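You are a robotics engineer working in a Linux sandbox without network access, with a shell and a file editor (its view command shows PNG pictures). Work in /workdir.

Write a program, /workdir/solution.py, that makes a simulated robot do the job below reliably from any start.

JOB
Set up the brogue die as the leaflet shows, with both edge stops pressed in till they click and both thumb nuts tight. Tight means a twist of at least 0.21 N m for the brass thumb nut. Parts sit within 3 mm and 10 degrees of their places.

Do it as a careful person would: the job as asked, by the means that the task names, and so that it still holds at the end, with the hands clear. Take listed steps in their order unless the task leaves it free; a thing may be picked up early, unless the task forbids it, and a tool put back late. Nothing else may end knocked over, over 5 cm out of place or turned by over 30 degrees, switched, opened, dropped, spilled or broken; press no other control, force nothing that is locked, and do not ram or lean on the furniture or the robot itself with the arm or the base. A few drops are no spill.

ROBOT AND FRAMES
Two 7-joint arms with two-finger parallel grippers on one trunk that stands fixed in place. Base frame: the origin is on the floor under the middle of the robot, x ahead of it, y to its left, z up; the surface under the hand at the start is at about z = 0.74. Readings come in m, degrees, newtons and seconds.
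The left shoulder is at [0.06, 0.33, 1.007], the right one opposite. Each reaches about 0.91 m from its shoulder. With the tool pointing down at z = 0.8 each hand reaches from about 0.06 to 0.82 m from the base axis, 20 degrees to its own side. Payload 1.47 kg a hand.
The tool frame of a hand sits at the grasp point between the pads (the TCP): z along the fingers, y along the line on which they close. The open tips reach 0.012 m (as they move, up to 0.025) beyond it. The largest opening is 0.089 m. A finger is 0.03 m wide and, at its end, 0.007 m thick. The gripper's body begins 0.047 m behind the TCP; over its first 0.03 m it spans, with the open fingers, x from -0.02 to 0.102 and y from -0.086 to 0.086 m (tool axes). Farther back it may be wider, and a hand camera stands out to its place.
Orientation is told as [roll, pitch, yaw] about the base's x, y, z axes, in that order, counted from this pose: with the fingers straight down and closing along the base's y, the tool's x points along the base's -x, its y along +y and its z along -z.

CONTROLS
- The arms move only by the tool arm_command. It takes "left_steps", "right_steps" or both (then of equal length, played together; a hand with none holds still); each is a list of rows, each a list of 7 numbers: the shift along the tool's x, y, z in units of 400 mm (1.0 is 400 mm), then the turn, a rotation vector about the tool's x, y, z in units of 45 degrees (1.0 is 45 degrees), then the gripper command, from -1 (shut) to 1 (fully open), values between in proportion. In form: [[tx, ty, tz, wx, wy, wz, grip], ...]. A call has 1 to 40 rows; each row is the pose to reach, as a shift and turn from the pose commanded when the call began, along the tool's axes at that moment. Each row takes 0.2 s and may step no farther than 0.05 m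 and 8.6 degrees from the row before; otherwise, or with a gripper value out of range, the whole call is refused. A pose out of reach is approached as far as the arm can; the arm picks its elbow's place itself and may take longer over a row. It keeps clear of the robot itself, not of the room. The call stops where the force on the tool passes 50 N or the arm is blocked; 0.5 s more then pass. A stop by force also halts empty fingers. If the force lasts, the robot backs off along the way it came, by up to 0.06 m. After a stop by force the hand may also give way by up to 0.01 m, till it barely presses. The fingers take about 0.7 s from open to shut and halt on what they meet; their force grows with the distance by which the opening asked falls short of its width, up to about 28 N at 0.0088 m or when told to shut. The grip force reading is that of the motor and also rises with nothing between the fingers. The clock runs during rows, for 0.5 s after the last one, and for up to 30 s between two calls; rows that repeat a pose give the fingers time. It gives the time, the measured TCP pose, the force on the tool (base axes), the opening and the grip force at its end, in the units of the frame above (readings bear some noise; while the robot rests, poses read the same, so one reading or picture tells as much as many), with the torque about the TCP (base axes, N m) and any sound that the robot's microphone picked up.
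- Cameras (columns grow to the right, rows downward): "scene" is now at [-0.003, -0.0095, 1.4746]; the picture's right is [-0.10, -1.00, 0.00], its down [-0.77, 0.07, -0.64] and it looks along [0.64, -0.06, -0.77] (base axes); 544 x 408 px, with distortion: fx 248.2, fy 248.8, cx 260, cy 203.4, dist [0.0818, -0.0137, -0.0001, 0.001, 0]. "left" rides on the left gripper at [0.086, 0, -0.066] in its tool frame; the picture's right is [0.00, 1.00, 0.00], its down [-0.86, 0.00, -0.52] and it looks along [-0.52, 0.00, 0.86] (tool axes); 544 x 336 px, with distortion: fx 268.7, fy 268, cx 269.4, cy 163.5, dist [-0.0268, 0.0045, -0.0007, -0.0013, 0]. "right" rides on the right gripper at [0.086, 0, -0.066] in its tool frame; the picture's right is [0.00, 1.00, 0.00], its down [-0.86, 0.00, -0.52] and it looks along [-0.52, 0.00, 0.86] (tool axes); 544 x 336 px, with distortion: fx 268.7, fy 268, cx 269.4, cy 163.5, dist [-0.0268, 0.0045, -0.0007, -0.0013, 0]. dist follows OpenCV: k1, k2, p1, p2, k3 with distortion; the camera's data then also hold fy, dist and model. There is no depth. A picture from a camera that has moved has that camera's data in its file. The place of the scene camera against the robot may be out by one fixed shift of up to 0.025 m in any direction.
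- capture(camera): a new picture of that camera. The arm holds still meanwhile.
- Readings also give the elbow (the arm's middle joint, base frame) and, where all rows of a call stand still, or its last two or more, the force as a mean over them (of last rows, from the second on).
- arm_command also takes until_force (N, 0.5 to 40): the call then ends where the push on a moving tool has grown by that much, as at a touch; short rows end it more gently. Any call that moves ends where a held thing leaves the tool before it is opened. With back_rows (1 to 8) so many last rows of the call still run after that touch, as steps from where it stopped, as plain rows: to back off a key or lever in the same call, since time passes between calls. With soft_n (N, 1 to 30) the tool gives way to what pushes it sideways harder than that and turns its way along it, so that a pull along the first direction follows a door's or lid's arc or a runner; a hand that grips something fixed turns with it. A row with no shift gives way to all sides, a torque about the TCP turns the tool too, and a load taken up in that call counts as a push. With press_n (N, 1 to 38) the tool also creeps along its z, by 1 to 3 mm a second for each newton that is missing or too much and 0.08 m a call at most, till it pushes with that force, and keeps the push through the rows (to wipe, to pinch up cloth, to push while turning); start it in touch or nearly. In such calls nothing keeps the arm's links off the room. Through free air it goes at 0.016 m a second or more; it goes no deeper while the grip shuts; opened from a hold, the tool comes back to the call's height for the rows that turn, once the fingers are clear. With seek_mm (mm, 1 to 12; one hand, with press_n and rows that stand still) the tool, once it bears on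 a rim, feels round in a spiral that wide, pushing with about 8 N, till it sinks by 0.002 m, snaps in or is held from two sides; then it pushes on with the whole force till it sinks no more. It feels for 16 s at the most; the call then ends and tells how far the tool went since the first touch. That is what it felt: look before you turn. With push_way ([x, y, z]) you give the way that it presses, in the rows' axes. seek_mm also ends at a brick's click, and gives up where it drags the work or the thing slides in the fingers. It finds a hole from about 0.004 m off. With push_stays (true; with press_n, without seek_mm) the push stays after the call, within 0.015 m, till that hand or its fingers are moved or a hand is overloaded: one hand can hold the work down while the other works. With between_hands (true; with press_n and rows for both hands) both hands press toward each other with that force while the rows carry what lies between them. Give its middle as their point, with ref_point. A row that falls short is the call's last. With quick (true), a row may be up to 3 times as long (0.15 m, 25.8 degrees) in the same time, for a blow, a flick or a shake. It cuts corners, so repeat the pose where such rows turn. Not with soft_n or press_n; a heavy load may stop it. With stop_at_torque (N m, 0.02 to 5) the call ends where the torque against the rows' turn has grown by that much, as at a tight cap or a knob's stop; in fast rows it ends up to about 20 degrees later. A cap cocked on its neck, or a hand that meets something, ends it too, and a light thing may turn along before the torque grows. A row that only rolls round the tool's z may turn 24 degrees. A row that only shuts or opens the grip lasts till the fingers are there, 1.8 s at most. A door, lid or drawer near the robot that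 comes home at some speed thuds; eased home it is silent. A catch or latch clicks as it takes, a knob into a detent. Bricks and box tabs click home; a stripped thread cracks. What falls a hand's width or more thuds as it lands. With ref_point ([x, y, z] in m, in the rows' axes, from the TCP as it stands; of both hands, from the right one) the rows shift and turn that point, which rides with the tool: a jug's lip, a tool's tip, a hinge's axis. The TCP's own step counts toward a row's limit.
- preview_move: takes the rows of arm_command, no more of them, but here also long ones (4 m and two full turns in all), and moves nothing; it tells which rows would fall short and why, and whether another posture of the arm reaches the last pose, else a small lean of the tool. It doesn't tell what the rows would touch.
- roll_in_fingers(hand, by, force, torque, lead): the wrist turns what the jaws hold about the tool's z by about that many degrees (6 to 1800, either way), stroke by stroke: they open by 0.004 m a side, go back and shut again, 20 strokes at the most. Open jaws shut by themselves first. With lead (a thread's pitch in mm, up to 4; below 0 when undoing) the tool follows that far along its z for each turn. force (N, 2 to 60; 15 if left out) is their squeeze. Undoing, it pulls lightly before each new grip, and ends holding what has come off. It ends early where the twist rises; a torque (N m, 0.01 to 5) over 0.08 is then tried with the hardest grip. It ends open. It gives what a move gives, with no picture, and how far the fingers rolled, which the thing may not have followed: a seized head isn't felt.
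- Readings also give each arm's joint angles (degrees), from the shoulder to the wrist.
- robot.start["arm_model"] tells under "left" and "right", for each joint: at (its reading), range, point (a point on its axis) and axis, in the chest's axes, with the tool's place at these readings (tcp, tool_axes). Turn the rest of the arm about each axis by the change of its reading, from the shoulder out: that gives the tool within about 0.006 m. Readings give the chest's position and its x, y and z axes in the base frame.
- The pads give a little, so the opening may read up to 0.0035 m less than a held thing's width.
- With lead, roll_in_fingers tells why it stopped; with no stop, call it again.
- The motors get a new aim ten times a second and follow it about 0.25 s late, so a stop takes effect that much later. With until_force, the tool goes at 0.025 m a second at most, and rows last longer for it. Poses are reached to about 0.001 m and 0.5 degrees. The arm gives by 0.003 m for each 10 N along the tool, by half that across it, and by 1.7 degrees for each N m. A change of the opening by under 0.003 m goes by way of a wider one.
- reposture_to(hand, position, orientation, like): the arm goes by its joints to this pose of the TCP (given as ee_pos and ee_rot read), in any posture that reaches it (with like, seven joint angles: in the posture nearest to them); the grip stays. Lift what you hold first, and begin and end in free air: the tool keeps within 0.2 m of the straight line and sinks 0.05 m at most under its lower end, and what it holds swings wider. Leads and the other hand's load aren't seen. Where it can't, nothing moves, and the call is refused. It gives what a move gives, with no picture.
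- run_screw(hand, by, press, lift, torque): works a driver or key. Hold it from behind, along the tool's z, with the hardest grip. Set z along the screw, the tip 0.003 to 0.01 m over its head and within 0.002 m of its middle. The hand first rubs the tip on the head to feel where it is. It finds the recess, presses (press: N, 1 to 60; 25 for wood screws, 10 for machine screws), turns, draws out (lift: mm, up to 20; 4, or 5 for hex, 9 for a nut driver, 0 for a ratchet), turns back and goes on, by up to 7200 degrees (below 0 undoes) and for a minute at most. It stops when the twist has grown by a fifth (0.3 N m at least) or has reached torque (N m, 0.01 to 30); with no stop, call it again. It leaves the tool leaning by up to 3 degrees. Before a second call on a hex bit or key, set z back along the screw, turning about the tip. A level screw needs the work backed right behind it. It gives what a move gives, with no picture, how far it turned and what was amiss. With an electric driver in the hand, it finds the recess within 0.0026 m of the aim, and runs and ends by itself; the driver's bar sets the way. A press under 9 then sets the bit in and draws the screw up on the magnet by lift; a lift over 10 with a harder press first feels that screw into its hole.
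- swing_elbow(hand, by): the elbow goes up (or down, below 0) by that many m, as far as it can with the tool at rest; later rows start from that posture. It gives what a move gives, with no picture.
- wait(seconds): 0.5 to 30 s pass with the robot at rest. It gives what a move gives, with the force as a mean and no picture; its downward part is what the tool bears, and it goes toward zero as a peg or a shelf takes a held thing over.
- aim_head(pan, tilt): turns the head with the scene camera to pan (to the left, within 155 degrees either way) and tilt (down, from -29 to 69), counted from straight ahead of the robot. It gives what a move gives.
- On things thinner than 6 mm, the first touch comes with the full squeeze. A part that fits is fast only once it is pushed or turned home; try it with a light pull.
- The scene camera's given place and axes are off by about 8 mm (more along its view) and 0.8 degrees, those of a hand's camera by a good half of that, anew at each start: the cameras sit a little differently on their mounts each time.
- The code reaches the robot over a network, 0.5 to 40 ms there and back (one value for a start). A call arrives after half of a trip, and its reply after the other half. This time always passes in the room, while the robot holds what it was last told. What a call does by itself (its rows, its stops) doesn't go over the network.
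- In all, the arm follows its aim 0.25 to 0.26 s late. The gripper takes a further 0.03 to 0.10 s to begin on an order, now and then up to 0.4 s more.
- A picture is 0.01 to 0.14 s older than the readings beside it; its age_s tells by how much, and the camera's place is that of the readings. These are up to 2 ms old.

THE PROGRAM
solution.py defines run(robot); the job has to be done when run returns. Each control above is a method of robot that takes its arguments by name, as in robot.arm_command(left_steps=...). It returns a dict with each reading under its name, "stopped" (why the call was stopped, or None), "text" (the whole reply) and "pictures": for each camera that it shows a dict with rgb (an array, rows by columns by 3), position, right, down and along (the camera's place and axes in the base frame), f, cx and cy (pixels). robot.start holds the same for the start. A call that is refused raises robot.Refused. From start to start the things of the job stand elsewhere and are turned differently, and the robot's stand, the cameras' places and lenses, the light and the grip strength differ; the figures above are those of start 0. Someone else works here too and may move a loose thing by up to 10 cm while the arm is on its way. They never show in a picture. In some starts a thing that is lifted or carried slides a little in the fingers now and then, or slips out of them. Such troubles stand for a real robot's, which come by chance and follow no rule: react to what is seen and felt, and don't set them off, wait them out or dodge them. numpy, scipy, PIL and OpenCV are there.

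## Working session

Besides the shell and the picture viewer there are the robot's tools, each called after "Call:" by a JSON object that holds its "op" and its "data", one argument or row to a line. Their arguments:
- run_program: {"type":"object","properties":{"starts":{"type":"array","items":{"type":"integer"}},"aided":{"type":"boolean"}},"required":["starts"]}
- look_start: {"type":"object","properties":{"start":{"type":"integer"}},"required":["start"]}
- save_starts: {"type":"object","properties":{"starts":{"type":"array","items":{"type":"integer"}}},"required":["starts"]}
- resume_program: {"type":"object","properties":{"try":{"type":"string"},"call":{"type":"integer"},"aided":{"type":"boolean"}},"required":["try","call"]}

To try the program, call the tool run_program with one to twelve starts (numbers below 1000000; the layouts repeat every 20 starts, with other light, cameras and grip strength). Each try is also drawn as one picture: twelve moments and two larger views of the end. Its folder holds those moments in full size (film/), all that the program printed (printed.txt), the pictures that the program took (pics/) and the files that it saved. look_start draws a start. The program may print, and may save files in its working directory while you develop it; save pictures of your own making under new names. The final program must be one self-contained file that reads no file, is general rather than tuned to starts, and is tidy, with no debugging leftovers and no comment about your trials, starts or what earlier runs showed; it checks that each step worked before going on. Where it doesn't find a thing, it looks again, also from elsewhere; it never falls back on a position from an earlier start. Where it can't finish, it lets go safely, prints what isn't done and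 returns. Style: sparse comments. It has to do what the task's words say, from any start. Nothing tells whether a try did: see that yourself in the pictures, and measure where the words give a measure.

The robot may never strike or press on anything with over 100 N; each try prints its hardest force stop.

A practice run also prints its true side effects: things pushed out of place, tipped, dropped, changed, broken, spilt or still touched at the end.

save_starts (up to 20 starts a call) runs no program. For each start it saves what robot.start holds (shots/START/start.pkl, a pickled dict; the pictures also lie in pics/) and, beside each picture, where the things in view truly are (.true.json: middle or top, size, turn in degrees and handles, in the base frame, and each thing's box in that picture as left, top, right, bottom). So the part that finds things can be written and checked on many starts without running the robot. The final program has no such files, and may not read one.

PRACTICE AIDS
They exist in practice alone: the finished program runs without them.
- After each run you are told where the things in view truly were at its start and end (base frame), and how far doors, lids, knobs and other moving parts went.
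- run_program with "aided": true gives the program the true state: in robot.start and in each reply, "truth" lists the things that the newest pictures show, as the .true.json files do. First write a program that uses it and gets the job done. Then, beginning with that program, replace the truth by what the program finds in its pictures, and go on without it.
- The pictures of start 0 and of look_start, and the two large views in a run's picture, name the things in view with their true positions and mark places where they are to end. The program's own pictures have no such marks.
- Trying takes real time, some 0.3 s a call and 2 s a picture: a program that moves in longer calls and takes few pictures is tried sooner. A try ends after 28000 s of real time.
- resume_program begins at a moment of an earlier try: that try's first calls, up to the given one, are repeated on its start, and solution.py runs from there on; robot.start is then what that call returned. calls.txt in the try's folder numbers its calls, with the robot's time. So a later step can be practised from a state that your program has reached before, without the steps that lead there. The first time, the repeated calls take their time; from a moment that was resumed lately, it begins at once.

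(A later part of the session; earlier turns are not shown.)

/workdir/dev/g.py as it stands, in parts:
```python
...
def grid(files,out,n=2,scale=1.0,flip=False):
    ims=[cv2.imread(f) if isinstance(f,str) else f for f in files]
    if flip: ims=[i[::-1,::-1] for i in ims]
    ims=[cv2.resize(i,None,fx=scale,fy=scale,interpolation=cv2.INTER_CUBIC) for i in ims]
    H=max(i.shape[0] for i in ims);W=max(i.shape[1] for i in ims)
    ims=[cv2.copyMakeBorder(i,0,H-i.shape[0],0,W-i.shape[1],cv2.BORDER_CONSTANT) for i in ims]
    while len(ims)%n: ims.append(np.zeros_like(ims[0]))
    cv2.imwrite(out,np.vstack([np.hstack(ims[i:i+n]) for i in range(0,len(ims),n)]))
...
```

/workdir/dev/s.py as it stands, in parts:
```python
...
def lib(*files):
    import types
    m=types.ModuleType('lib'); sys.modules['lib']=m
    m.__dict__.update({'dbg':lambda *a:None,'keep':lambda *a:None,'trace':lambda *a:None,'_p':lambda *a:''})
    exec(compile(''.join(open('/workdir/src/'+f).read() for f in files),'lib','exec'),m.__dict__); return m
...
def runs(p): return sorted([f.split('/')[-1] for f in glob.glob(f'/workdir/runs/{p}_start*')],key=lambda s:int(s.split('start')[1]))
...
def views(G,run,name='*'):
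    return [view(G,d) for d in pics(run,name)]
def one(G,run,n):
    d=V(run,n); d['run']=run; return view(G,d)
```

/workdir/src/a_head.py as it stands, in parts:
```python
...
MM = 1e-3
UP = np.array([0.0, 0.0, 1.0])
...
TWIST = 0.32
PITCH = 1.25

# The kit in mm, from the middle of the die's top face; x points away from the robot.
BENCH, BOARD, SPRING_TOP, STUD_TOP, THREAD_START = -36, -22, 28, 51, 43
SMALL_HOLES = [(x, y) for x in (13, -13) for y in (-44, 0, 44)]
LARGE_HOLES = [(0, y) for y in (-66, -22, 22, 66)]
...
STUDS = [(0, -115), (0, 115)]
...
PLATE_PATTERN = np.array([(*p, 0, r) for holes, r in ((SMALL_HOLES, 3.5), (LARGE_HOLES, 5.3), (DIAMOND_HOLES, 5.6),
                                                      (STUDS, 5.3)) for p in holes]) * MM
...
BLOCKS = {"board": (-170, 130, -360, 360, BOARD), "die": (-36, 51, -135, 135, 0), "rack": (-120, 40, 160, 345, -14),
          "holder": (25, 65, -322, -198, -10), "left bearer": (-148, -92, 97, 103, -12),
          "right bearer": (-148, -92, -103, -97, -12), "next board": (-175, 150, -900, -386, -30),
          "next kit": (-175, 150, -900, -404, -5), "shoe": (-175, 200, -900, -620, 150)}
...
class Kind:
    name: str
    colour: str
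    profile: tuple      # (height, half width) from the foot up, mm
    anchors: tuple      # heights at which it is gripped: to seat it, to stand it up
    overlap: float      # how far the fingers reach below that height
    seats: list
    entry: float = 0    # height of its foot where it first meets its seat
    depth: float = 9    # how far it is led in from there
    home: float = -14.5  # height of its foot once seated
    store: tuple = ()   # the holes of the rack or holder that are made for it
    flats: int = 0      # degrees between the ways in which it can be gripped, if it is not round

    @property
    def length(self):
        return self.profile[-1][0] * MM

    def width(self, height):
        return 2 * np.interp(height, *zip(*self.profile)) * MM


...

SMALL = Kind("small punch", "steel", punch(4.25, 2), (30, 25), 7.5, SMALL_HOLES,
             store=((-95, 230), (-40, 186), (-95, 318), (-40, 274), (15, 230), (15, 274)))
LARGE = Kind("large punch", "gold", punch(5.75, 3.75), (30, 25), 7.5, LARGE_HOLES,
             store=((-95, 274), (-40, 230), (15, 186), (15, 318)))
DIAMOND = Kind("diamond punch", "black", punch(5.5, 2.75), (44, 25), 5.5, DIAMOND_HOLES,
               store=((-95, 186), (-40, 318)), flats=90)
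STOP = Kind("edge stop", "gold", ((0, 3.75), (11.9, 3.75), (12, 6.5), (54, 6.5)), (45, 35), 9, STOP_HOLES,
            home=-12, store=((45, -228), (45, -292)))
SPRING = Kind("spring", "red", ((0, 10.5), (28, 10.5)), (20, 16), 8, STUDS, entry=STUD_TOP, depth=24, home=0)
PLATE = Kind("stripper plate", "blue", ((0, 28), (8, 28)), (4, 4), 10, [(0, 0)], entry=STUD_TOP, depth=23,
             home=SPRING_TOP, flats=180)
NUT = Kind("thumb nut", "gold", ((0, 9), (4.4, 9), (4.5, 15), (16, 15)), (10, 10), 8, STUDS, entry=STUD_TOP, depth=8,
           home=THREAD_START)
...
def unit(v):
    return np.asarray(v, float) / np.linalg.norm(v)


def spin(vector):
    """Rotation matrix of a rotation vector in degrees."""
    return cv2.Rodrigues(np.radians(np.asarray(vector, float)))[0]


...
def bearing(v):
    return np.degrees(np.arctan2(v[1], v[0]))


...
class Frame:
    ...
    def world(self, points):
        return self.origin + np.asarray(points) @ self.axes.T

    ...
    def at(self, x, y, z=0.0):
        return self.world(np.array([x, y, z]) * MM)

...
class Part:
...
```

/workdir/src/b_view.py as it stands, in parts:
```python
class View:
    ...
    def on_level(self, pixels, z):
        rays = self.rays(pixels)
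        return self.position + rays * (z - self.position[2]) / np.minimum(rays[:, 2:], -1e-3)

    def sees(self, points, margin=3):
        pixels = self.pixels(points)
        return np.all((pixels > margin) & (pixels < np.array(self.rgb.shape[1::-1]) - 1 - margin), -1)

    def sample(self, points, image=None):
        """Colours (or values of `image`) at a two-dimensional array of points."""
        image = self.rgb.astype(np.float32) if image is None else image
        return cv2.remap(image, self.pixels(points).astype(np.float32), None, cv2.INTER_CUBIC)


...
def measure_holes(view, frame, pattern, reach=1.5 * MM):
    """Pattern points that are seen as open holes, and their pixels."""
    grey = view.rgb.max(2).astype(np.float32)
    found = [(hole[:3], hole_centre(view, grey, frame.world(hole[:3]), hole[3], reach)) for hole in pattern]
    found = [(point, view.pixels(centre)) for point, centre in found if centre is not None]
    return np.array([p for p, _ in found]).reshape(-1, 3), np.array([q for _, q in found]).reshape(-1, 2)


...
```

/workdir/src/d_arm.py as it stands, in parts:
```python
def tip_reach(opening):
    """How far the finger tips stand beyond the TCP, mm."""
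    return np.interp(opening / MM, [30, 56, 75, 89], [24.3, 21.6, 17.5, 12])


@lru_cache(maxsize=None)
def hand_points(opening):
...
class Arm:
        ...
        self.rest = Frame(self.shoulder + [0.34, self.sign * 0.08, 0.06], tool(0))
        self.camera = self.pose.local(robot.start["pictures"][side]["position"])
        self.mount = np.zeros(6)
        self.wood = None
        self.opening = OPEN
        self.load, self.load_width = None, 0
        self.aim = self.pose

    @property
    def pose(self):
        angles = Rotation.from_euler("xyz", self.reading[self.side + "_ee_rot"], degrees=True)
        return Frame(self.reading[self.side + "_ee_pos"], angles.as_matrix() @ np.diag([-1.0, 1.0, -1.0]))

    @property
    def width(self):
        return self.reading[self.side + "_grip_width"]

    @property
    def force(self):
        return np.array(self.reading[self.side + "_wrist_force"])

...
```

View /workdir/dev/v.png

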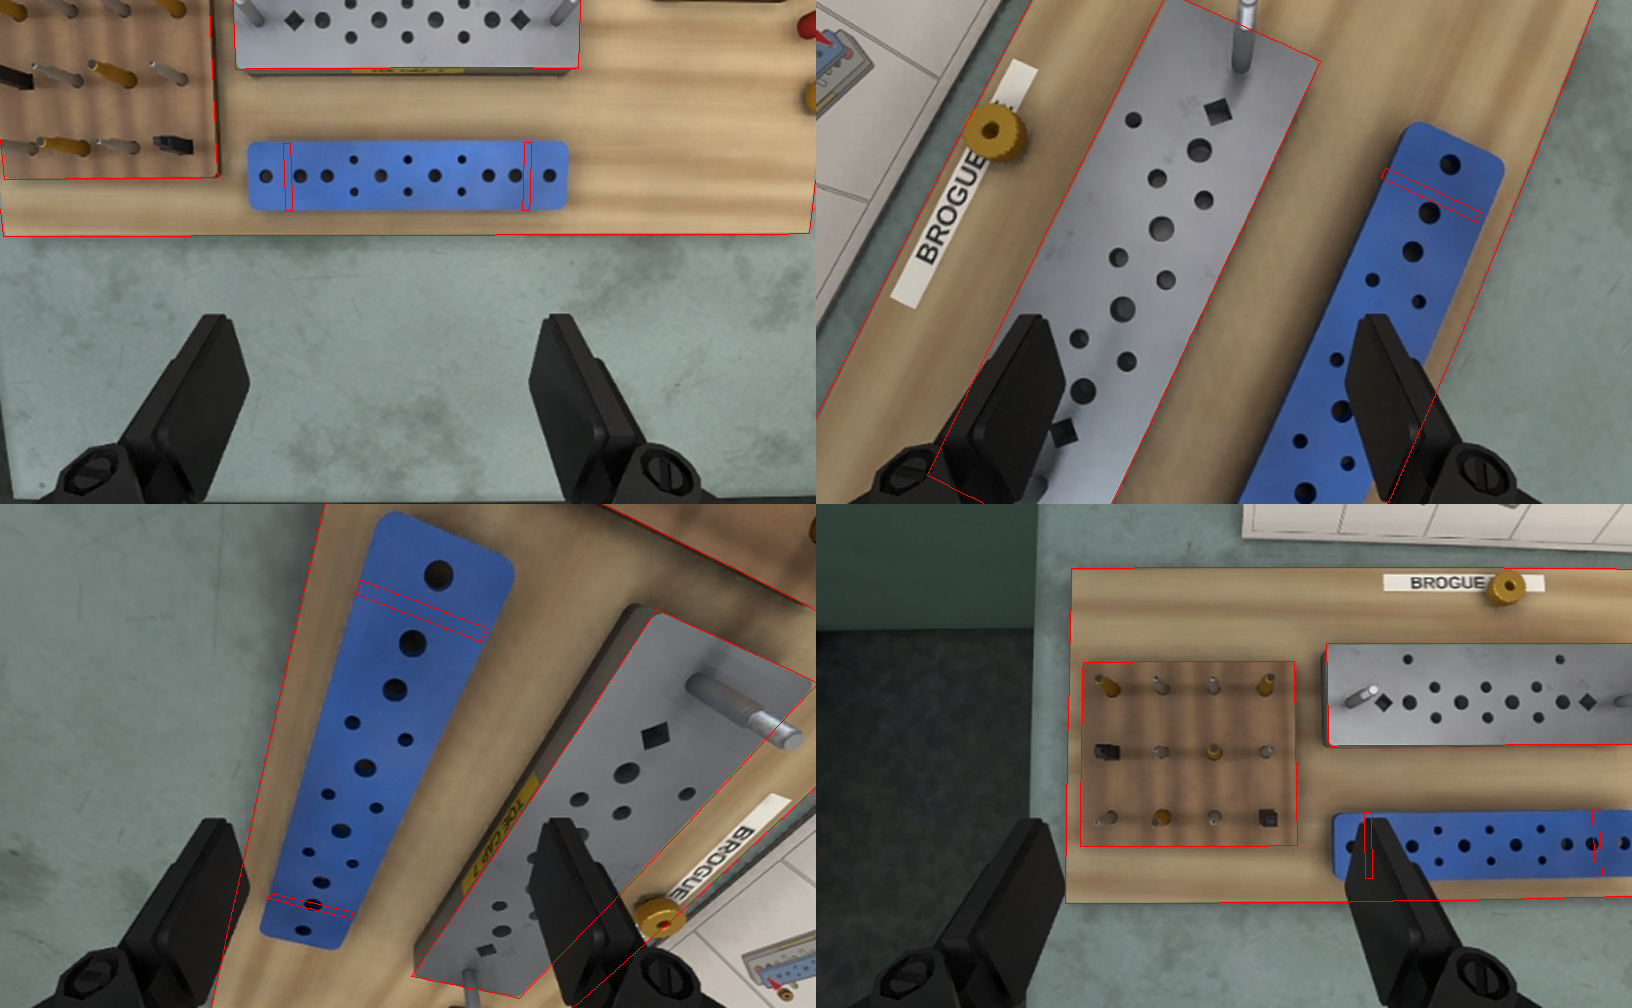

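```bash
cd /workdir; cat > src/c_sight.py <<'E'
def wood_colour(views, die):
    """The board's colour in this camera, against which all colours are judged."""
    points = die.world(np.array([[(x, y, BOARD) for y in range(-100, 101, 5)] for x in (-70, -60, -50, 70, 80)]) * MM)
    return np.median(np.concatenate([view.sample(points)[view.sees(points)] for view in views]), 0)


def ramp(value, low, high):
    return np.clip((value - low) / (high - low), 0, 1)


def disc(size):
    return cv2.getStructuringElement(cv2.MORPH_ELLIPSE, (size, size))


def likeness(view, colour):
    """How much each pixel looks like that colour, from 0 to 1. Steel only stands out from what is round it."""
    rgb = cv2.GaussianBlur(view.rgb.astype(np.float32), (0, 0), 0.6)
    logs = np.log((rgb + 4) / (view.wood + 4))
    green, blue = logs[..., 1] - logs[..., 0], logs[..., 2] - logs[..., 0]
    bright = np.log((rgb.max(2) + 4) / (view.wood.max() + 4))
    gold = ramp(2.3 * green - blue, 0.15, 0.45) * ramp(-blue, 0.15, 0.45)
    red = ramp(-green, 0.3, 0.7) * ramp(blue - green, -0.5, -0.2)
    plain = (1 - gold) * (1 - red) * ramp(blue, 1.5, 1.1)
    if colour == "black":
        return plain * np.maximum(ramp(-bright, 0.25, 0.6) * ramp(blue, 0.15, 0.4), ramp(-bright, 1.0, 1.4))
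    if colour == "steel":
        ground = np.log((cv2.medianBlur(rgb.max(2).astype(np.uint8), 35) + 4.0) / (view.wood.max() + 4))
        return cv2.morphologyEx(plain * ramp(np.abs(bright - ground), 0.07, 0.25), cv2.MORPH_CLOSE, disc(5))
    return gold if colour == "gold" else red


def outline(kind, middles, axes, eye, sunk):
    """Silhouette points of the kind at many poses, their outward normals and the length that each stands for."""
    def normal(v):
        return v / np.maximum(np.linalg.norm(v, axis=-1, keepdims=True), 1e-9)

    knots, radii = np.array(kind.profile, float).T * MM
    radii = radii * (1.12 if kind.flats else 1)
    step = (kind.length - sunk) / 8
    heights = sunk + step * (np.arange(16) // 2 + 0.5)
    sight = normal(middles - eye)
    across = np.cross(axes + 1e-6, sight)
    side = normal(across)[:, None]
    sides = side * np.resize([1, -1], (16, 1))
    flanks = sides * np.interp(heights, knots, radii)[:, None] + axes[:, None] * heights[:, None]

    turn = np.radians(np.arange(15, 360, 30))[:, None]
    ways = side * np.cos(turn) + np.cross(sight[:, None], side) * np.sin(turn)
    along = (ways * axes[:, None]).sum(-1, keepdims=True)
    knots = np.maximum(knots, sunk)
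    rim = (along * knots + np.sqrt(1.000001 - along ** 2) * radii).argmax(-1)
    ends = normal(ways - along * axes[:, None]) * radii[rim, None] + axes[:, None] * knots[rim, None]

    points = np.concatenate([flanks, ends], 1) + (middles - axes * kind.length / 2)[:, None]
    lengths = np.c_[np.linalg.norm(across, axis=1)[:, None] * np.full(16, step), radii[rim] * np.pi / 6]
    return points, np.concatenate([sides, ways], 1), lengths


def climb(rate, start, spread, rounds=10):
    """Cross-entropy search for the best-rated vector near `start`."""
    random, spread = np.random.default_rng(0), np.array(spread, float)
    for _ in range(rounds):
        trials = start + random.normal(size=(100, len(start))) * spread
        trials[0] = start
        elite = trials[np.argsort(rate(trials))[-10:]]
        start, spread = elite.mean(0), 0.3 * spread + 0.7 * elite.std(0)
    return start, rate(start[None])[0]


class Relief:
    """Heights in mm over the bench, in cells of 1 mm in the die's frame."""
    CORNER, SIZE = np.array([-450, -750]), np.array([800, 1300])

    def __init__(self, die):
        self.die, self.heights = die, np.full(self.SIZE, BENCH, np.float32)

    def cells(self, points):
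        local = self.die.local(points) / MM
        return np.clip(np.rint(local[..., :2] - self.CORNER).astype(np.int32), 0, self.SIZE - 1), local[..., 2]

    def add(self, points):
        """Raises the cells under a convex body to its top."""
        cells, z = self.cells(np.reshape(points, (-1, 3)))
        low, high = cells.min(0), cells.max(0) + 1
        mask = cv2.fillConvexPoly(np.zeros(high - low, np.uint8), cv2.convexHull((cells - low)[:, ::-1].copy()), 1)
        patch = self.heights[low[0]:high[0], low[1]:high[1]]
        patch[mask > 0] = np.maximum(patch[mask > 0], z.max())

    def widened(self, mm):
        wide = Relief(self.die)
        wide.heights = cv2.dilate(self.heights, disc(2 * mm + 1))
        return wide

    def gaps(self, points):
        """How far the points are above it, mm."""
        cells, z = self.cells(points)
        return z - self.heights[cells[..., 0], cells[..., 1]]

    def rested(self, points, lift):
        """The points moved up or down to `lift` over it."""
        return points + UP * (lift - self.gaps(points) * MM)[..., None]

    def hit(self, view, pixels, lift):
        """Where the pixels' rays come down to `lift` over it."""
        points = np.stack([view.on_level(pixels, self.die.at(0, 0, z)[2] + lift) for z in range(36, BENCH - 3, -2)])
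        return points[(self.gaps(points) * MM <= lift + 0.1 * MM).argmax(0), np.arange(len(pixels))]


class Scene:
    """The die's frame, the fixed things round it, and the parts as last seen."""

    def __init__(self, die):
        self.die, self.parts = die, []

    def of(self, kind, *states):
        return [part for part in self.parts if part.kind is kind and (not states or part.state in states)]

    def box(self, x0, x1, y0, y1, top, bottom=BENCH):
        return self.die.world(np.array(list(product((x0, x1), (y0, y1), (bottom, top)))) * MM)

    def bodies(self, without):
        """The studs and the parts, as convex pieces."""
        for x, y in STUDS:
            yield self.box(x - 4, x + 4, y - 4, y + 4, STUD_TOP, 0)
        for part in self.parts:
            if part is not without and (part.kind is not PLATE or part.state != "seated"):
                rings = part.rings()
                yield from zip(rings, rings[1:])

    def ground(self, without=None):
        """What a part can lie on."""
        relief = Relief(self.die)
        for block in BLOCKS.values():
            relief.add(self.box(*block))
        for plate in self.of(PLATE):
            if plate is not without:
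                relief.add(plate.rings())
        return relief

    def obstacles(self, without=None):
        relief = self.ground(without)
        for body in self.bodies(without):
            relief.add(body)
        foot = max([LEAFLET_X] + [self.die.local(part.middle)[0] / MM + 24 for part in self.parts])
        for x in range(0, 100, 4):
            relief.add(self.box(foot + x, 350, -330, 330, BENCH + 3.7 * (x + 4)))
        return relief

    def open_holes(self):
        """Middles and radii of all holes, whose darkness could pass for a part."""
        for kind in (SMALL, LARGE, DIAMOND, STOP):
            radius = kind.width(5) / 2 * (1.4 if kind.flats else 1)
            yield from ((self.die.at(*hole), radius) for hole in kind.seats)
            yield from ((self.die.at(*hole, BOARD + kind.socket), radius) for hole in kind.store)
        for plate in self.of(PLATE):
            yield from ((plate.frame.world(hole[:3] + UP * PLATE.length), hole[3]) for hole in PLATE_PATTERN)

    def clear_pixels(self, view, kind, without):
        """The pixels that neither the fingers nor something known take up."""
        mask = np.ones(view.rgb.shape[:2], np.uint8)

        def cover(points):
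            points = np.reshape(points, (-1, 3))
            if view.sees(points, -40).any():
                cv2.fillConvexPoly(mask, cv2.convexHull(np.rint(view.pixels(points)).astype(np.int32)), 0)

        y, z = view.opening / 2, tip_reach(view.opening) * MM
        for sign in (1, -1):
            cover(view.hand.world(list(product((-16 * MM, 16 * MM), (sign * (y - MM), sign * (y + 9 * MM)),
                                               (z - 42 * MM, z + MM)))))
            cover(view.hand.world(list(product((-16 * MM, 16 * MM), (sign * y, sign * (y + 34 * MM)),
                                               (-50 * MM, z - 28 * MM)))))
        for body in self.bodies(without):
            if np.ptp(np.reshape(body, (-1, 3)), axis=0).max() < 0.1:
                cover(body)
        if kind.colour in ("steel", "black"):
            for middle, radius in self.open_holes():
                cover([middle + spin(UP * a)[:, 0] * radius for a in range(0, 360, 45)])
        edges = [self.box(*BLOCKS[name], BOARD) for name in ("die", "rack", "holder")] + [self.box(*BLOCKS["board"])]
        edges += [plate.rings().transpose(1, 0, 2)[[0, 1, 3, 2]] for plate in self.of(PLATE)]
        for corners in edges if kind.colour in ("steel", "black") else edges[:1]:
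            posts = np.reshape(corners, (4, 2, 3))[[0, 1, 3, 2, 0]]
            for a, b in zip(posts, posts[1:]):
                if np.dot(np.cross(b[0] - a[0], UP), posts[:4, 0].mean(0) - a[0]) * \
                        np.dot(np.cross(b[0] - a[0], UP), view.position - a[0]) < 0:
                    for piece in zip(np.linspace(a, b, 9), np.linspace(a, b, 9)[1:]):
                        cover(piece)
        return cv2.erode(mask, disc(3))


class Finder:
    """Fits the silhouette of one kind of part to some pictures. `without` is the known part that may be the one."""

    def __init__(self, scene, kind, views, without=None):
        self.scene, self.kind, self.views, self.ground = scene, kind, views, scene.ground(without)
        self.maps = [np.dstack([likeness(view, kind.colour), scene.clear_pixels(view, kind, without)]).astype(np.float32)
                     for view in views]

    def rate(self, poses, sunk=0.0, offsets=(0.8, 2.0)):
        """Likeness just inside the silhouette less that just outside; poses are rows of middle and axis."""
        axes = poses[:, 3:] / np.linalg.norm(poses[:, 3:], axis=1, keepdims=True)
        total, seen, whole = 0, 0, 0
        for view, image in zip(self.views, self.maps):
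            points, normals, lengths = outline(self.kind, poses[:, :3], axes, view.position, sunk)
            for offset in offsets:
                inner, outer = (view.sample(points + normals * side * offset * MM, image) for side in (-1, 1))
                weights = lengths * np.clip(inner[..., 1] * outer[..., 1], 0, 1)
                total += (weights * (inner[..., 0] - outer[..., 0])).sum(1)
                seen, whole = seen + weights.sum(1), whole + lengths.sum(1)
        return total / np.maximum(seen, 0.65 * whole)

    def score(self, part):
        sunk = max(0, -self.ground.gaps(part.frame.origin)) * MM if part.tilt < 10 else 0
        return self.rate(np.r_[part.middle, part.frame.axes[:, 2]][None], sunk, (1.5, 2.5))[0]

    def resting(self, poses):
        lift = np.where(np.abs(poses[:, 5]) > 0.5, self.kind.length / 2, self.kind.thickness / 2)
        return np.c_[self.ground.rested(poses[:, :3], lift), poses[:, 3:]]

    def guesses(self, near, radius):
        """Standing and lying poses behind the pixels of the part's colour."""
        lying = [spin(UP * a)[:, 0] for a in range(0, 180 if self.kind is SPRING else 360, 15)]
        poses = [np.zeros((0, 6))]
        for view, image in zip(self.views, self.maps):
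            cores = cv2.blur(image[..., 0] * image[..., 1], (3, 3)) > 0.6
            pixels = np.argwhere(cores[::3, ::3])[:, ::-1] * 3.0
            for axes, lift in ((lying, self.kind.thickness / 2), ([UP, -UP][:1 + (self.kind is NUT)], self.kind.length / 2)):
                middles = self.ground.hit(view, pixels, lift) if len(pixels) else np.zeros((0, 3))
                x, y, _ = self.scene.die.local(middles).T / MM
                keep = (np.linalg.norm((middles - near)[:, :2], axis=1) < radius) & (x < 215) & (y > -420) & (y < 400)
                poses += [np.c_[middles[keep], np.tile(axis, (keep.sum(), 1))] for axis in axes]
        return np.concatenate(poses)

    def find(self, near, radius):
        """The parts within `radius` of `near`, the best fit first. A slanting one takes two pictures to tell."""
        poses = self.guesses(near, radius)
        if not len(poses):
            return []
        scores = np.concatenate([self.rate(some, offsets=(2.5,)) for some in np.array_split(poses, len(poses) // 3000 + 1)])
        fits = []
        while scores.max() > 0.15 and len(fits) < 16:
            start = poses[scores.argmax()]
            scores[(np.linalg.norm(poses[:, :3] - start[:3], axis=1) < 14 * MM) & (poses[:, 3:] @ start[3:] > 0.7)] = 0
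            turn = 0.12 * (start[5] == 0)
            pose, score = climb(lambda p: self.rate(self.resting(p)), start, [2 * MM, 2 * MM, 0, turn, turn, 0], 7)
            fits.append((self.resting(pose[None])[0], score))
        fits.sort(key=lambda fit: -fit[1])
        for start, _ in fits[:4 * (len(self.views) > 1)]:
            pose, score = climb(self.rate, start, [3 * MM, 3 * MM, 6 * MM, 0.3, 0.3, 0.3], 18)
            fits.append((pose, score - SLANT_DOUBT))
        parts = []
        for pose, score in sorted(fits, key=lambda fit: -fit[1]):
            if all(np.linalg.norm((pose[:3] - part.middle)[:2]) > 16 * MM for part in parts):
                parts.append(Part.along(self.kind, pose[:3], unit(pose[3:]), score))
        return parts
E
python3 - <<'E'
s=open('/workdir/src/a_head.py').read()
s=s.replace('''    flats: int = 0 ''','''    socket: float = 8   # how deep those are
    flats: int = 0 ''')
s=s.replace('''    def width(self, height):''','''    @property
    def thickness(self):
        return 2 * max(r for _, r in self.profile) * MM

    def width(self, height):''')
s=s.replace("home=-12, store=((45, -228), (45, -292)))","home=-12, store=((45, -228), (45, -292)), socket=12)")
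s=s.replace("PITCH = 1.25\n","PITCH = 1.25\nSLANT_DOUBT = 0.05\n")
s=s.replace("SMALL_HOLES = [","LEAFLET_X = 150\nSMALL_HOLES = [",1)
s=s.replace('''    @property
    def middle(self):''','''    @classmethod
    def along(cls, kind, middle, axis, score):
        axis = -axis if kind is SPRING and axis[2] < 0 else axis
        axes = spin(UP * bearing(axis)) @ spin([0, np.degrees(np.arccos(np.clip(axis[2], -1, 1))), 0])
        return cls(kind, Frame(middle - axis * kind.length / 2, axes), score=score)

    @property
    def middle(self):''')
open('/workdir/src/a_head.py','w').write(s)
s=open('/workdir/src/d_arm.py').read()
i=s.index('@lru_cache'); head=s[:i]; open('/workdir/src/d_arm.py','w').write(s[i:])
open('/workdir/src/b_view.py','a').write(head)
E
cat > dev/t.py <<'E'
from s import *
import time
G=lib('a_head.py','b_view.py','c_sight.py')
K={'small punch':G.SMALL,'large punch':G.LARGE,'diamond punch':G.DIAMOND,'red rubber spring':G.SPRING,'brass thumb nut':G.NUT}
def scene_from(v,skip):
    sc=G.Scene(v.die); sc.parts.append(G.Part(G.PLATE,G.Frame(v.die.at(-120,0,-12),v.die.axes)))
    for h in G.STOP.store: sc.parts.append(G.Part(G.STOP,G.Frame(v.die.at(*h,-22),v.die.axes),'stored'))
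    for t in v.d['truth']:
        if 'punch' in t['name'] and t['tilt']<10 and t is not skip: sc.parts.append(G.Part.along(K[t['name']],np.array(t['centre']),G.UP,0))
    return sc
for r in runs('012'):
    vs=views(G,r,'near')
    log=[l.split() for l in open(f'/workdir/runs/{r}/log.txt') if re.match(r'[a-z]+ punch -?[0-9.]+,',l)]
    for l,a,b in zip(log,vs[::2],vs[1::2]):
        k=K[l[0]+' punch']; c=a.die.world(np.array(eval(l[2]))*1e-3)
        sc=scene_from(a,None); t0=time.time()
        ps=G.Finder(sc,k,[a,b]).find(c,0.03)
        print(r[4:],l[0],l[2],'tilt',l[3],'yaw',l[4],'|',' '.join('e%s t%.0f d%.0f s%.2f'%(((p.middle-c)*1e3).round(1).tolist(),p.tilt,G.bearing(p.frame.axes[:,2]),p.score) for p in ps[:2]),'%.1fs'%(time.time()-t0))
E
cd dev; python3 t.py
```

```text
start16 large 18.3,-66.7,6.0 tilt 89 yaw -99.0 | e[1.7, 0.3, -7.6] t92 d-9 s0.81 e[-17.0, 3.7, 18.5] t0 d0 s0.25 2.5s
start16 large 19.2,-21.7,6.0 tilt 90 yaw -89.0 | e[0.1, -0.6, -0.2] t90 d1 s0.72 e[-18.1, -1.3, 18.5] t0 d0 s0.30 2.2s
start16 large 28.4,331.3,-7.0 tilt 90 yaw -46.0 | e[0.1, 0.3, -1.2] t90 d44 s0.94 e[-12.9, -13.0, 17.5] t0 d0 s0.34 3.1s
start16 large 27.7,201.3,-7.0 tilt 90 yaw -45.0 | e[0.0, 0.7, -1.2] t90 d46 s0.87 e[-12.1, -11.5, 17.5] t0 d0 s0.44 2.6s
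start16 small 34.1,45.3,4.0 tilt 90 yaw -83.0 | e[-10.9, 25.5, 0.2] t90 d-34 s0.41 e[-0.7, -1.9, -3.6] t98 d6 s0.41 3.4s
start16 small 35.3,-41.7,4.0 tilt 90 yaw -86.0 | e[-5.4, -0.6, -5.0] t78 d-177 s0.44 e[-16.1, 17.4, -3.5] t92 d-1 s0.36 3.4s
start16 small 15.0,76.2,4.0 tilt 90 yaw -128.0 | e[-1.1, -0.0, -8.0] t83 d145 s0.48 e[-15.5, 28.3, 1.7] t116 d-89 s0.33 2.6s
start16 diamond -61.9,26.1,-17.0 tilt 90 yaw -85.0 | e[1.3, -0.8, 0.5] t90 d-175 s0.79 1.9s
start17 large 18.1,-21.9,5.8 tilt 90 yaw -91.0 | e[-0.1, 0.2, -0.0] t90 d-1 s0.71 e[-18.1, -0.0, 18.7] t0 d0 s0.30 1.8s
start17 small 32.1,-41.9,3.8 tilt 90 yaw -81.0 | e[0.6, -0.2, 0.4] t90 d9 s0.49 e[-14.8, 24.0, 0.4] t90 d2 s0.38 2.5s
start17 small 32.1,3.1,3.8 tilt 90 yaw -82.0 | e[-2.6, -0.4, -14.1] t115 d2 s0.47 e[-21.4, -2.9, 0.4] t90 d-175 s0.39 2.3s
start17 small 11.0,73.1,3.8 tilt 90 yaw -138.0 | e[0.6, -0.7, -2.4] t90 d-53 s0.57 e[-11.7, 28.2, 0.4] t90 d-85 s0.32 1.4s
start17 diamond -76.0,31.0,-8.2 tilt 66 yaw -107.0 | e[-0.7, 0.1, -0.0] t67 d163 s0.68 e[17.6, -5.5, -4.0] t101 d-17 s0.43 1.3s
start19 large 21.6,335.9,-6.8 tilt 90 yaw -31.0 | e[0.4, 0.0, -1.4] t90 d61 s0.89 e[-8.2, -15.5, 17.3] t0 d0 s0.46 1.2s
start19 small 15.9,77.9,4.2 tilt 90 yaw -130.0 | e[-2.1, -1.1, -6.6] t84 d143 s0.52 e[-16.6, 23.2, 0.0] t90 d-87 s0.32 1.4s
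start19 diamond -76.1,29.8,-7.8 tilt 66 yaw -101.0 | e[-0.4, -0.0, 0.7] t64 d168 s0.62 e[18.3, -2.8, -4.2] t106 d-10 s0.36 1.6s
start19 diamond -70.4,312.8,-7.8 tilt 90 yaw -121.0 | e[0.8, -0.3, -0.7] t90 d149 s0.77 e[-17.2, 7.7, -0.7] t90 d156 s0.38 2.0s
start20 diamond -81.0,23.8,-3.9 tilt 57 yaw -97.0 | e[1.0, 0.7, -3.9] t125 d-11 s0.51 e[-16.9, 1.0, 5.4] t90 d-176 s0.36 1.6s
```

```bash
cd /workdir/dev; cat > t2.py <<'E'
from s import *
G=lib('a_head.py','b_view.py','c_sight.py')
exec(open('t.py').read().split("for r in runs")[0].split("G=lib")[1].split("\n",1)[1])
ims=[]
for r in runs('012'):
    vs=views(G,r,'near')
    log=[l.split() for l in open(f'/workdir/runs/{r}/log.txt') if re.match(r'[a-z]+ punch -?[0-9.]+,',l)]
    for l,a,b in zip(log,vs[::2],vs[1::2]):
        if l[0]!='small': continue
        c=a.die.world(np.array(eval(l[2]))*1e-3); f=G.Finder(scene_from(a,None),G.SMALL,[a,b])
        for v,m in zip((a,b),f.maps):
            x,y=v.pixels(c); 
            cr=lambda im: cv2.resize(cv2.getRectSubPix(im,(90,90),(x,y)),None,fx=2.2,fy=2.2,interpolation=cv2.INTER_CUBIC)
            ims+=[cr(v.rgb[...,::-1].copy()),cr((np.dstack([m[...,0],m[...,0],np.maximum(m[...,0],.5*(1-m[...,1]))*1])*255*np.dstack([m[...,1],m[...,1],m[...,1]*0+1])).astype(np.uint8))]
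grid(ims,'/workdir/dev/v.png',8)
E
python3 t2.py
```

```text
(no output)
```

View /workdir/dev/v.png

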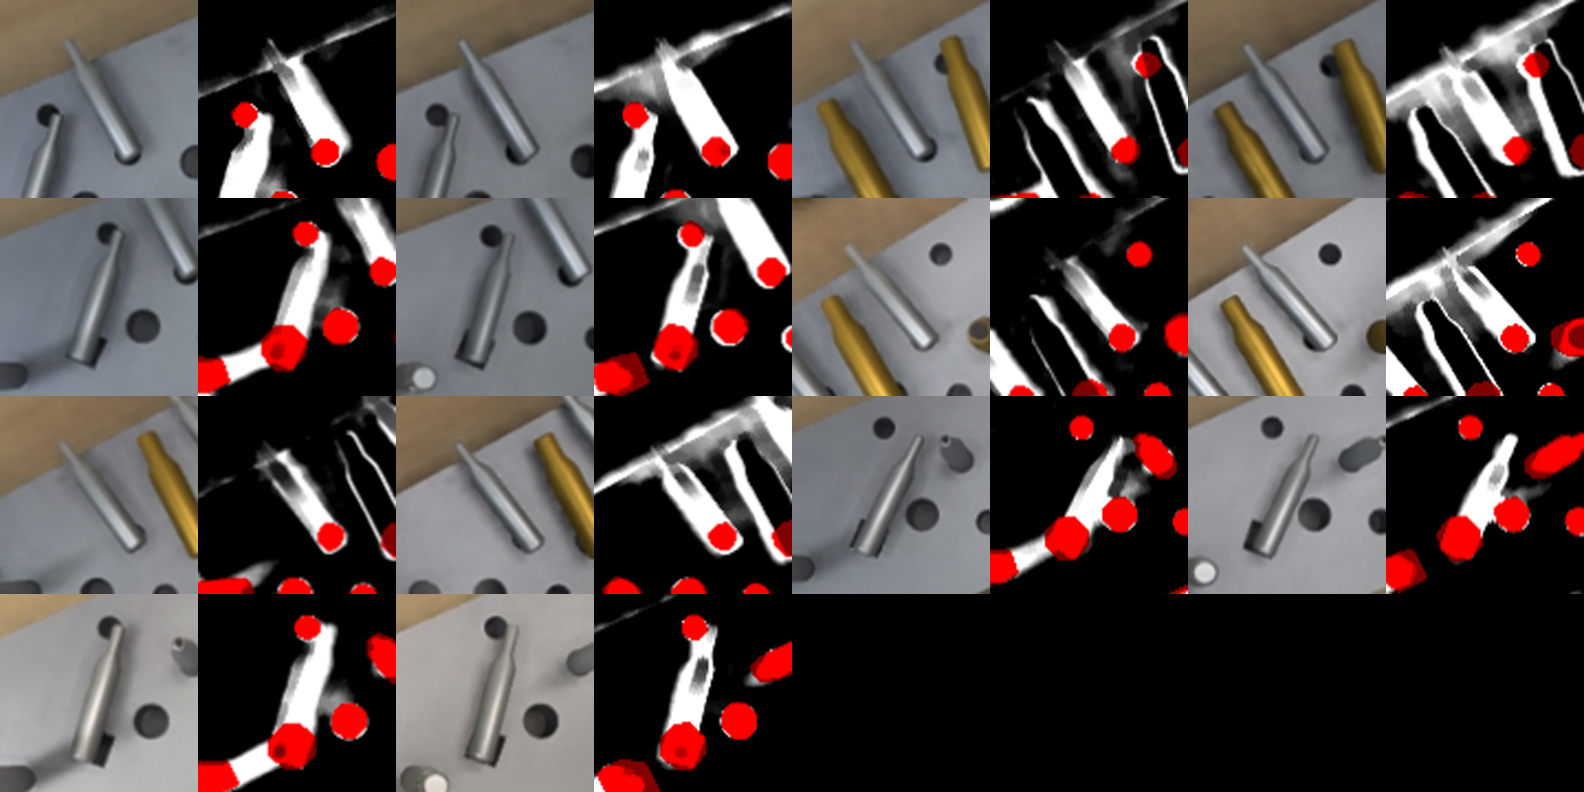

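```bash
cd /workdir; python3 - <<'E'
s=open('/workdir/src/c_sight.py').read()
i=s.index('def outline'); j=s.index('def climb')
s=s[:i]+'''def outline(kind, middles, axes, eye, sunk):
    """Silhouette points of the kind at many poses, their outward normals and the length that each stands for."""
    knots, radii = np.array(kind.profile, float).T * MM
    radii = radii * (1.08 if kind.flats else 1)
    step = (kind.length - sunk) / 10
    heights = sunk + step * (np.arange(20) // 2 + 0.5)
    axes, sight = axes[:, None], unit(middles - eye)[:, None]
    side = unit(np.cross(axes + 1e-6, sight))
    sides = side * np.resize([1, -1], (20, 1))
    flanks = sides * np.interp(heights, knots, radii)[:, None] + axes * heights[:, None]

    turn = np.radians(np.arange(15, 360, 30))[:, None]
    facing = (axes * sight).sum(-1, keepdims=True)
    ways = np.abs(facing) * side * np.cos(turn) + np.cross(sight, side) * np.sin(turn)
    along = (unit(ways) * axes).sum(-1, keepdims=True)
    knots = np.maximum(knots, sunk)
    rim = (along * knots + np.sqrt(1.000001 - along ** 2) * radii).argmax(-1)
    spokes = side * np.cos(turn) + np.sign(facing) * np.cross(axes, side) * np.sin(turn)
    ends = spokes * radii[rim, None] + axes * knots[rim, None]

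    points = np.concatenate([flanks, ends], 1) + middles[:, None] - axes * kind.length / 2
    lengths = np.c_[np.sqrt(1.000001 - facing[:, 0] ** 2) * np.full(20, step),
                    np.linalg.norm(ways, axis=-1) * radii[rim] * np.pi / 6]
    return points, np.concatenate([sides, unit(ways)], 1), lengths


'''+s[j:]
i=s.index('    def rested'); j=s.index('    def hit')
s=s[:i]+s[j:]
s=s.replace('''        wide = Relief(self.die)
        wide.heights = cv2.dilate(self.heights, disc(2 * mm + 1))
''','''        wide = Relief(self.die)
        wide.heights = (cv2.dilate if mm > 0 else cv2.erode)(self.heights, disc(2 * abs(mm) + 1))
''')
i=s.index('class Finder'); j=s.index('    def guesses')
s=s[:i]+'''class Finder:
    """Fits the silhouette of one kind of part to some pictures. `without` is the known part that may be the one."""

    def __init__(self, scene, kind, views, without=None):
        self.scene, self.kind, self.views = scene, kind, views
        self.ground = scene.ground(without).widened(-2)
        self.maps = [np.dstack([likeness(view, kind.colour), scene.clear_pixels(view, kind, without),
                                cv2.GaussianBlur(np.log(view.rgb[..., ::2] + 12.0), (0, 0), 0.6)]).astype(np.float32)
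                     for view in views]

    def rate(self, poses, sunk=0.0, offsets=(0.8, 2.0)):
        """Likeness just inside the silhouette less that just outside; poses are rows of middle and axis."""
        total, seen, whole = 0, 0, 0
        for view, image in zip(self.views, self.maps):
            points, normals, lengths = outline(self.kind, poses[:, :3], unit(poses[:, 3:]), view.position, sunk)
            for offset in offsets:
                inner, outer = (view.sample(points + normals * side * offset * MM, image) for side in (-1, 1))
                weights = lengths * np.clip(inner[..., 1] * outer[..., 1], 0, 1)
                contrast = inner[..., 0] - outer[..., 0]
                if self.kind.colour in ("steel", "black") and offset < 1:
                    tangents = np.cross(unit(points - view.position), normals) * offset * MM
                    across = np.linalg.norm((inner - outer)[..., 2:], axis=-1)
                    along = np.linalg.norm((view.sample(points + tangents, image)
                                            - view.sample(points - tangents, image))[..., 2:], axis=-1)
                    contrast = 1.3 * (across - along) / (across + along + 0.1)
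                total += (weights * contrast).sum(1)
                seen, whole = seen + weights.sum(1), whole + lengths.sum(1)
        return total / np.maximum(seen, 0.65 * whole)

    def score(self, part):
        sunk = max(0, -self.ground.gaps(part.frame.origin)) * MM if part.tilt < 10 else 0
        return self.rate(np.r_[part.middle, part.frame.axes[:, 2]][None], sunk, (1.5, 2.5))[0]

    def resting(self, poses):
        """The poses, raised or lowered till they touch what is under them."""
        heights = np.unique(np.r_[np.array(self.kind.profile)[:, 0], np.arange(0, self.kind.length / MM, 4)])
        axes = unit(poses[:, 3:])
        side = unit(np.cross(axes + [1e-6, 0, 0], UP))
        spokes = np.stack([side, -side, np.cross(axes, side), np.cross(side, axes)], 1)[:, :, None]
        points = (poses[:, None, None, :3] + axes[:, None, None] * (heights[:, None] * MM - self.kind.length / 2)
                  + spokes * self.kind.width(heights)[:, None] / 2)
        return np.c_[poses[:, :3] - UP * self.ground.gaps(points).min((1, 2))[:, None] * MM, axes]

'''+s[j:]
i=s.index('        fits = []\n'); j=s.index('        parts = []\n')
s=s[:i]+'''        fits = []

        def refine(start, spread, rounds, doubt=0.0):
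            pose, score = climb(lambda p: self.rate(self.resting(p)), start, [2 * MM, 2 * MM, 0, *spread], rounds)
            fits.append((self.resting(pose[None])[0], score - doubt))

        while scores.max() > 0.15 and len(fits) < 20:
            start = poses[scores.argmax()]
            scores[(np.linalg.norm(poses[:, :3] - start[:3], axis=1) < 9 * MM) & (poses[:, 3:] @ start[3:] > 0.8)] = 0
            refine(start, np.array([0.12, 0.12, 0]) * (start[5] == 0), 7)
        for start, _ in sorted(fits, key=lambda fit: -fit[1])[:3 * (len(self.views) > 1)]:
            for way in (1, -1):
                refine(start * [1, 1, 1, way, way, way], [0.3, 0.3, 0.3], 16, SLANT_DOUBT)
'''+s[j:]
s=s.replace('''        if kind.colour in ("steel", "black"):
            for middle, radius in self.open_holes():
                cover([middle + spin(UP * a)[:, 0] * radius for a in range(0, 360, 45)])
''','')
i=s.index('    def open_holes'); j=s.index('    def clear_pixels')
s=s[:i]+s[j:]
open('/workdir/src/c_sight.py','w').write(s)
s=open('/workdir/src/a_head.py').read()
s=s.replace("    return np.asarray(v, float) / np.linalg.norm(v)","    return np.asarray(v, float) / np.maximum(np.linalg.norm(v, axis=-1, keepdims=True), 1e-12)")
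open('/workdir/src/a_head.py','w').write(s)
E
cd dev; python3 t.py
```

```text
start16 large 18.3,-66.7,6.0 tilt 89 yaw -99.0 | e[1.7, 1.4, -0.3] t90 d-9 s0.50 e[-18.5, 2.7, -0.3] t90 d-6 s0.26 2.7s
start16 large 19.2,-21.7,6.0 tilt 90 yaw -89.0 | e[-0.4, -0.7, -0.2] t90 d1 s0.75 e[-17.9, -0.5, 18.5] t0 d0 s0.30 3.8s
start16 large 28.4,331.3,-7.0 tilt 90 yaw -46.0 | e[0.2, 0.3, -1.3] t90 d44 s0.96 e[-13.4, -12.7, -1.3] t90 d-137 s0.49 5.0s
start16 large 27.7,201.3,-7.0 tilt 90 yaw -45.0 | e[0.1, 0.7, -1.3] t90 d45 s0.87 e[-12.3, -11.9, 17.5] t0 d0 s0.45 3.7s
start16 small 34.1,45.3,4.0 tilt 90 yaw -83.0 | e[-18.0, 31.9, 0.3] t90 d-40 s0.59 e[0.3, -1.3, 0.2] t90 d8 s0.58 5.8s
start16 small 35.3,-41.7,4.0 tilt 90 yaw -86.0 | e[0.4, 0.1, 0.2] t90 d5 s0.56 e[-16.1, -16.6, 0.2] t90 d170 s0.50 7.0s
start16 small 15.0,76.2,4.0 tilt 90 yaw -128.0 | e[0.2, 1.7, 0.2] t90 d-37 s0.53 e[-16.3, 26.7, 0.2] t90 d-89 s0.38 8.7s
start16 diamond -61.9,26.1,-17.0 tilt 90 yaw -85.0 | e[-0.1, -1.6, 0.5] t90 d-175 s0.86 e[16.6, 6.0, 21.8] t90 d5 s0.27 7.5s
start17 large 18.1,-21.9,5.8 tilt 90 yaw -91.0 | e[-0.5, -0.5, -0.0] t90 d-1 s0.75 e[-18.1, 0.1, 18.7] t0 d0 s0.30 5.7s
start17 small 32.1,-41.9,3.8 tilt 90 yaw -81.0 | e[-0.2, -0.8, 0.4] t90 d10 s0.63 e[-14.4, 23.6, 0.4] t90 d-1 s0.55 8.5s
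start17 small 32.1,3.1,3.8 tilt 90 yaw -82.0 | e[-1.3, 0.9, 0.4] t90 d12 s0.54 e[-13.8, -17.9, 0.4] t90 d-4 s0.52 7.7s
start17 small 11.0,73.1,3.8 tilt 90 yaw -138.0 | e[-0.7, -1.6, 0.4] t90 d-50 s0.69 e[-11.4, 26.5, 0.4] t90 d105 s0.34 7.5s
start17 diamond -76.0,31.0,-8.2 tilt 66 yaw -107.0 | e[-0.5, -0.2, 0.3] t71 d163 s0.80 e[15.8, -4.8, 10.7] t0 d0 s0.22 5.9s
start19 large 21.6,335.9,-6.8 tilt 90 yaw -31.0 | e[0.6, 0.3, -1.5] t90 d61 s0.92 e[-8.7, -16.6, -1.5] t90 d-119 s0.48 4.6s
start19 small 15.9,77.9,4.2 tilt 90 yaw -130.0 | e[0.1, 0.7, 0.0] t90 d-40 s0.59 e[-17.4, 27.8, 0.0] t90 d94 s0.37 7.0s
start19 diamond -76.1,29.8,-7.8 tilt 66 yaw -101.0 | e[-0.0, -0.1, 0.2] t71 d168 s0.75 e[-15.8, 5.4, 9.3] t90 d157 s0.28 6.3s
start19 diamond -70.4,312.8,-7.8 tilt 90 yaw -121.0 | e[0.8, -0.1, -0.7] t90 d148 s0.85 e[14.4, -8.7, -0.7] t90 d-32 s0.52 7.1s
start20 diamond -81.0,23.8,-3.9 tilt 57 yaw -97.0 | e[-0.3, 0.4, -1.1] t58 d172 s0.75 e[-16.7, 0.9, 5.4] t90 d-179 s0.35 6.8s
```

```bash
cd /workdir/dev; cat > t2.py <<'E'
from s import *
G=lib('a_head.py','b_view.py','c_sight.py')
for r in ('012_start16','012_start17'):
  for v in views(G,r,'near')[:10]+views(G,r,'scan')[:3]:
    P,Q=G.measure_holes(v,v.die,G.DIE_PATTERN,2.5e-3)
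    if len(P): print(r,v.d['name'],len(P),((v.on_level(Q,v.die.origin[2])-v.die.world(P)).mean(0)*1e3).round(2)[:2],v.d['picture'].get('age_s'))
E
python3 t2.py; grep -B1 "pic 01[6-9]" ../runs/012_start16/log.txt | cut -c1-150
```

```text
012_start16 v016_near 6 [0.46 0.01] 0.103
012_start16 v017_near 7 [1.36 2.98] 0.114
012_start16 v018_near 6 [0.14 0.33] 0.112
012_start16 v019_near 8 [-0.17 -0.13] 0.115
012_start16 v020_near 1 [-0.67  0.36] 0.102
012_start16 v022_near 7 [0.45 1.79] 0.117
012_start16 v023_near 3 [-0.44  0.73] 0.102
012_start16 v024_near 7 [-0.38 -0.41] 0.094
012_start16 v025_near 7 [-0.1  0.1] 0.085
012_start16 v008_scan 12 [-0.18 -0.08] 0.091
012_start16 v009_scan 12 [-0.1  -1.16] 0.101
012_start16 v010_scan 12 [-0.04 -1.13] 0.098
012_start17 v016_near 7 [0.05 0.01] 0.027
012_start17 v017_near 8 [-0.01  0.22] 0.041
012_start17 v018_near 4 [0.07 0.24] 0.038
012_start17 v019_near 9 [0.08 0.37] 0.023
012_start17 v020_near 7 [0.19 0.  ] 0.028
012_start17 v021_near 7 [-0.01  0.31] 0.022
012_start17 v022_near 8 [-0.21 -0.02] 0.034
012_start17 v023_near 8 [-0.11 -0.05] 0.046
012_start17 v024_near 7 [-0.25 -0.5 ] 0.047
012_start17 v025_near 8 [-0.11  0.13] 0.041
012_start17 v008_scan 12 [0.18 0.09] 0.036
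012_start17 v009_scan 12 [0.1  0.07] 0.03
012_start17 v010_scan 12 [ 0.51 -0.06] 0.031
    123 l 5 t200 p 628.2,-67.6,886.1 h-31 l35 e 0.5,-1.0,1.1 a0.5 F 0.4,-0.5,-0.7 w89.3/89.0  
    pic 016 near
    125 l 3 t201 p 683.3,27.9,885.9 h-31 l35 e -0.1,-0.4,0.9 a0.4 F 0.2,1.0,0.3 w89.3/89.0  
    pic 017 near
--
    127 l 2 t203 p 630.0,-25.5,885.6 h-28 l35 e 0.1,0.2,0.6 a0.4 F 1.0,-0.7,-0.6 w89.3/89.0  
    pic 018 near
    129 l 3 t205 p 680.0,70.2,885.0 h-28 l35 e -0.3,-1.9,0.0 a0.4 F -0.4,0.7,0.1 w89.3/89.0  
    pic 019 near
```

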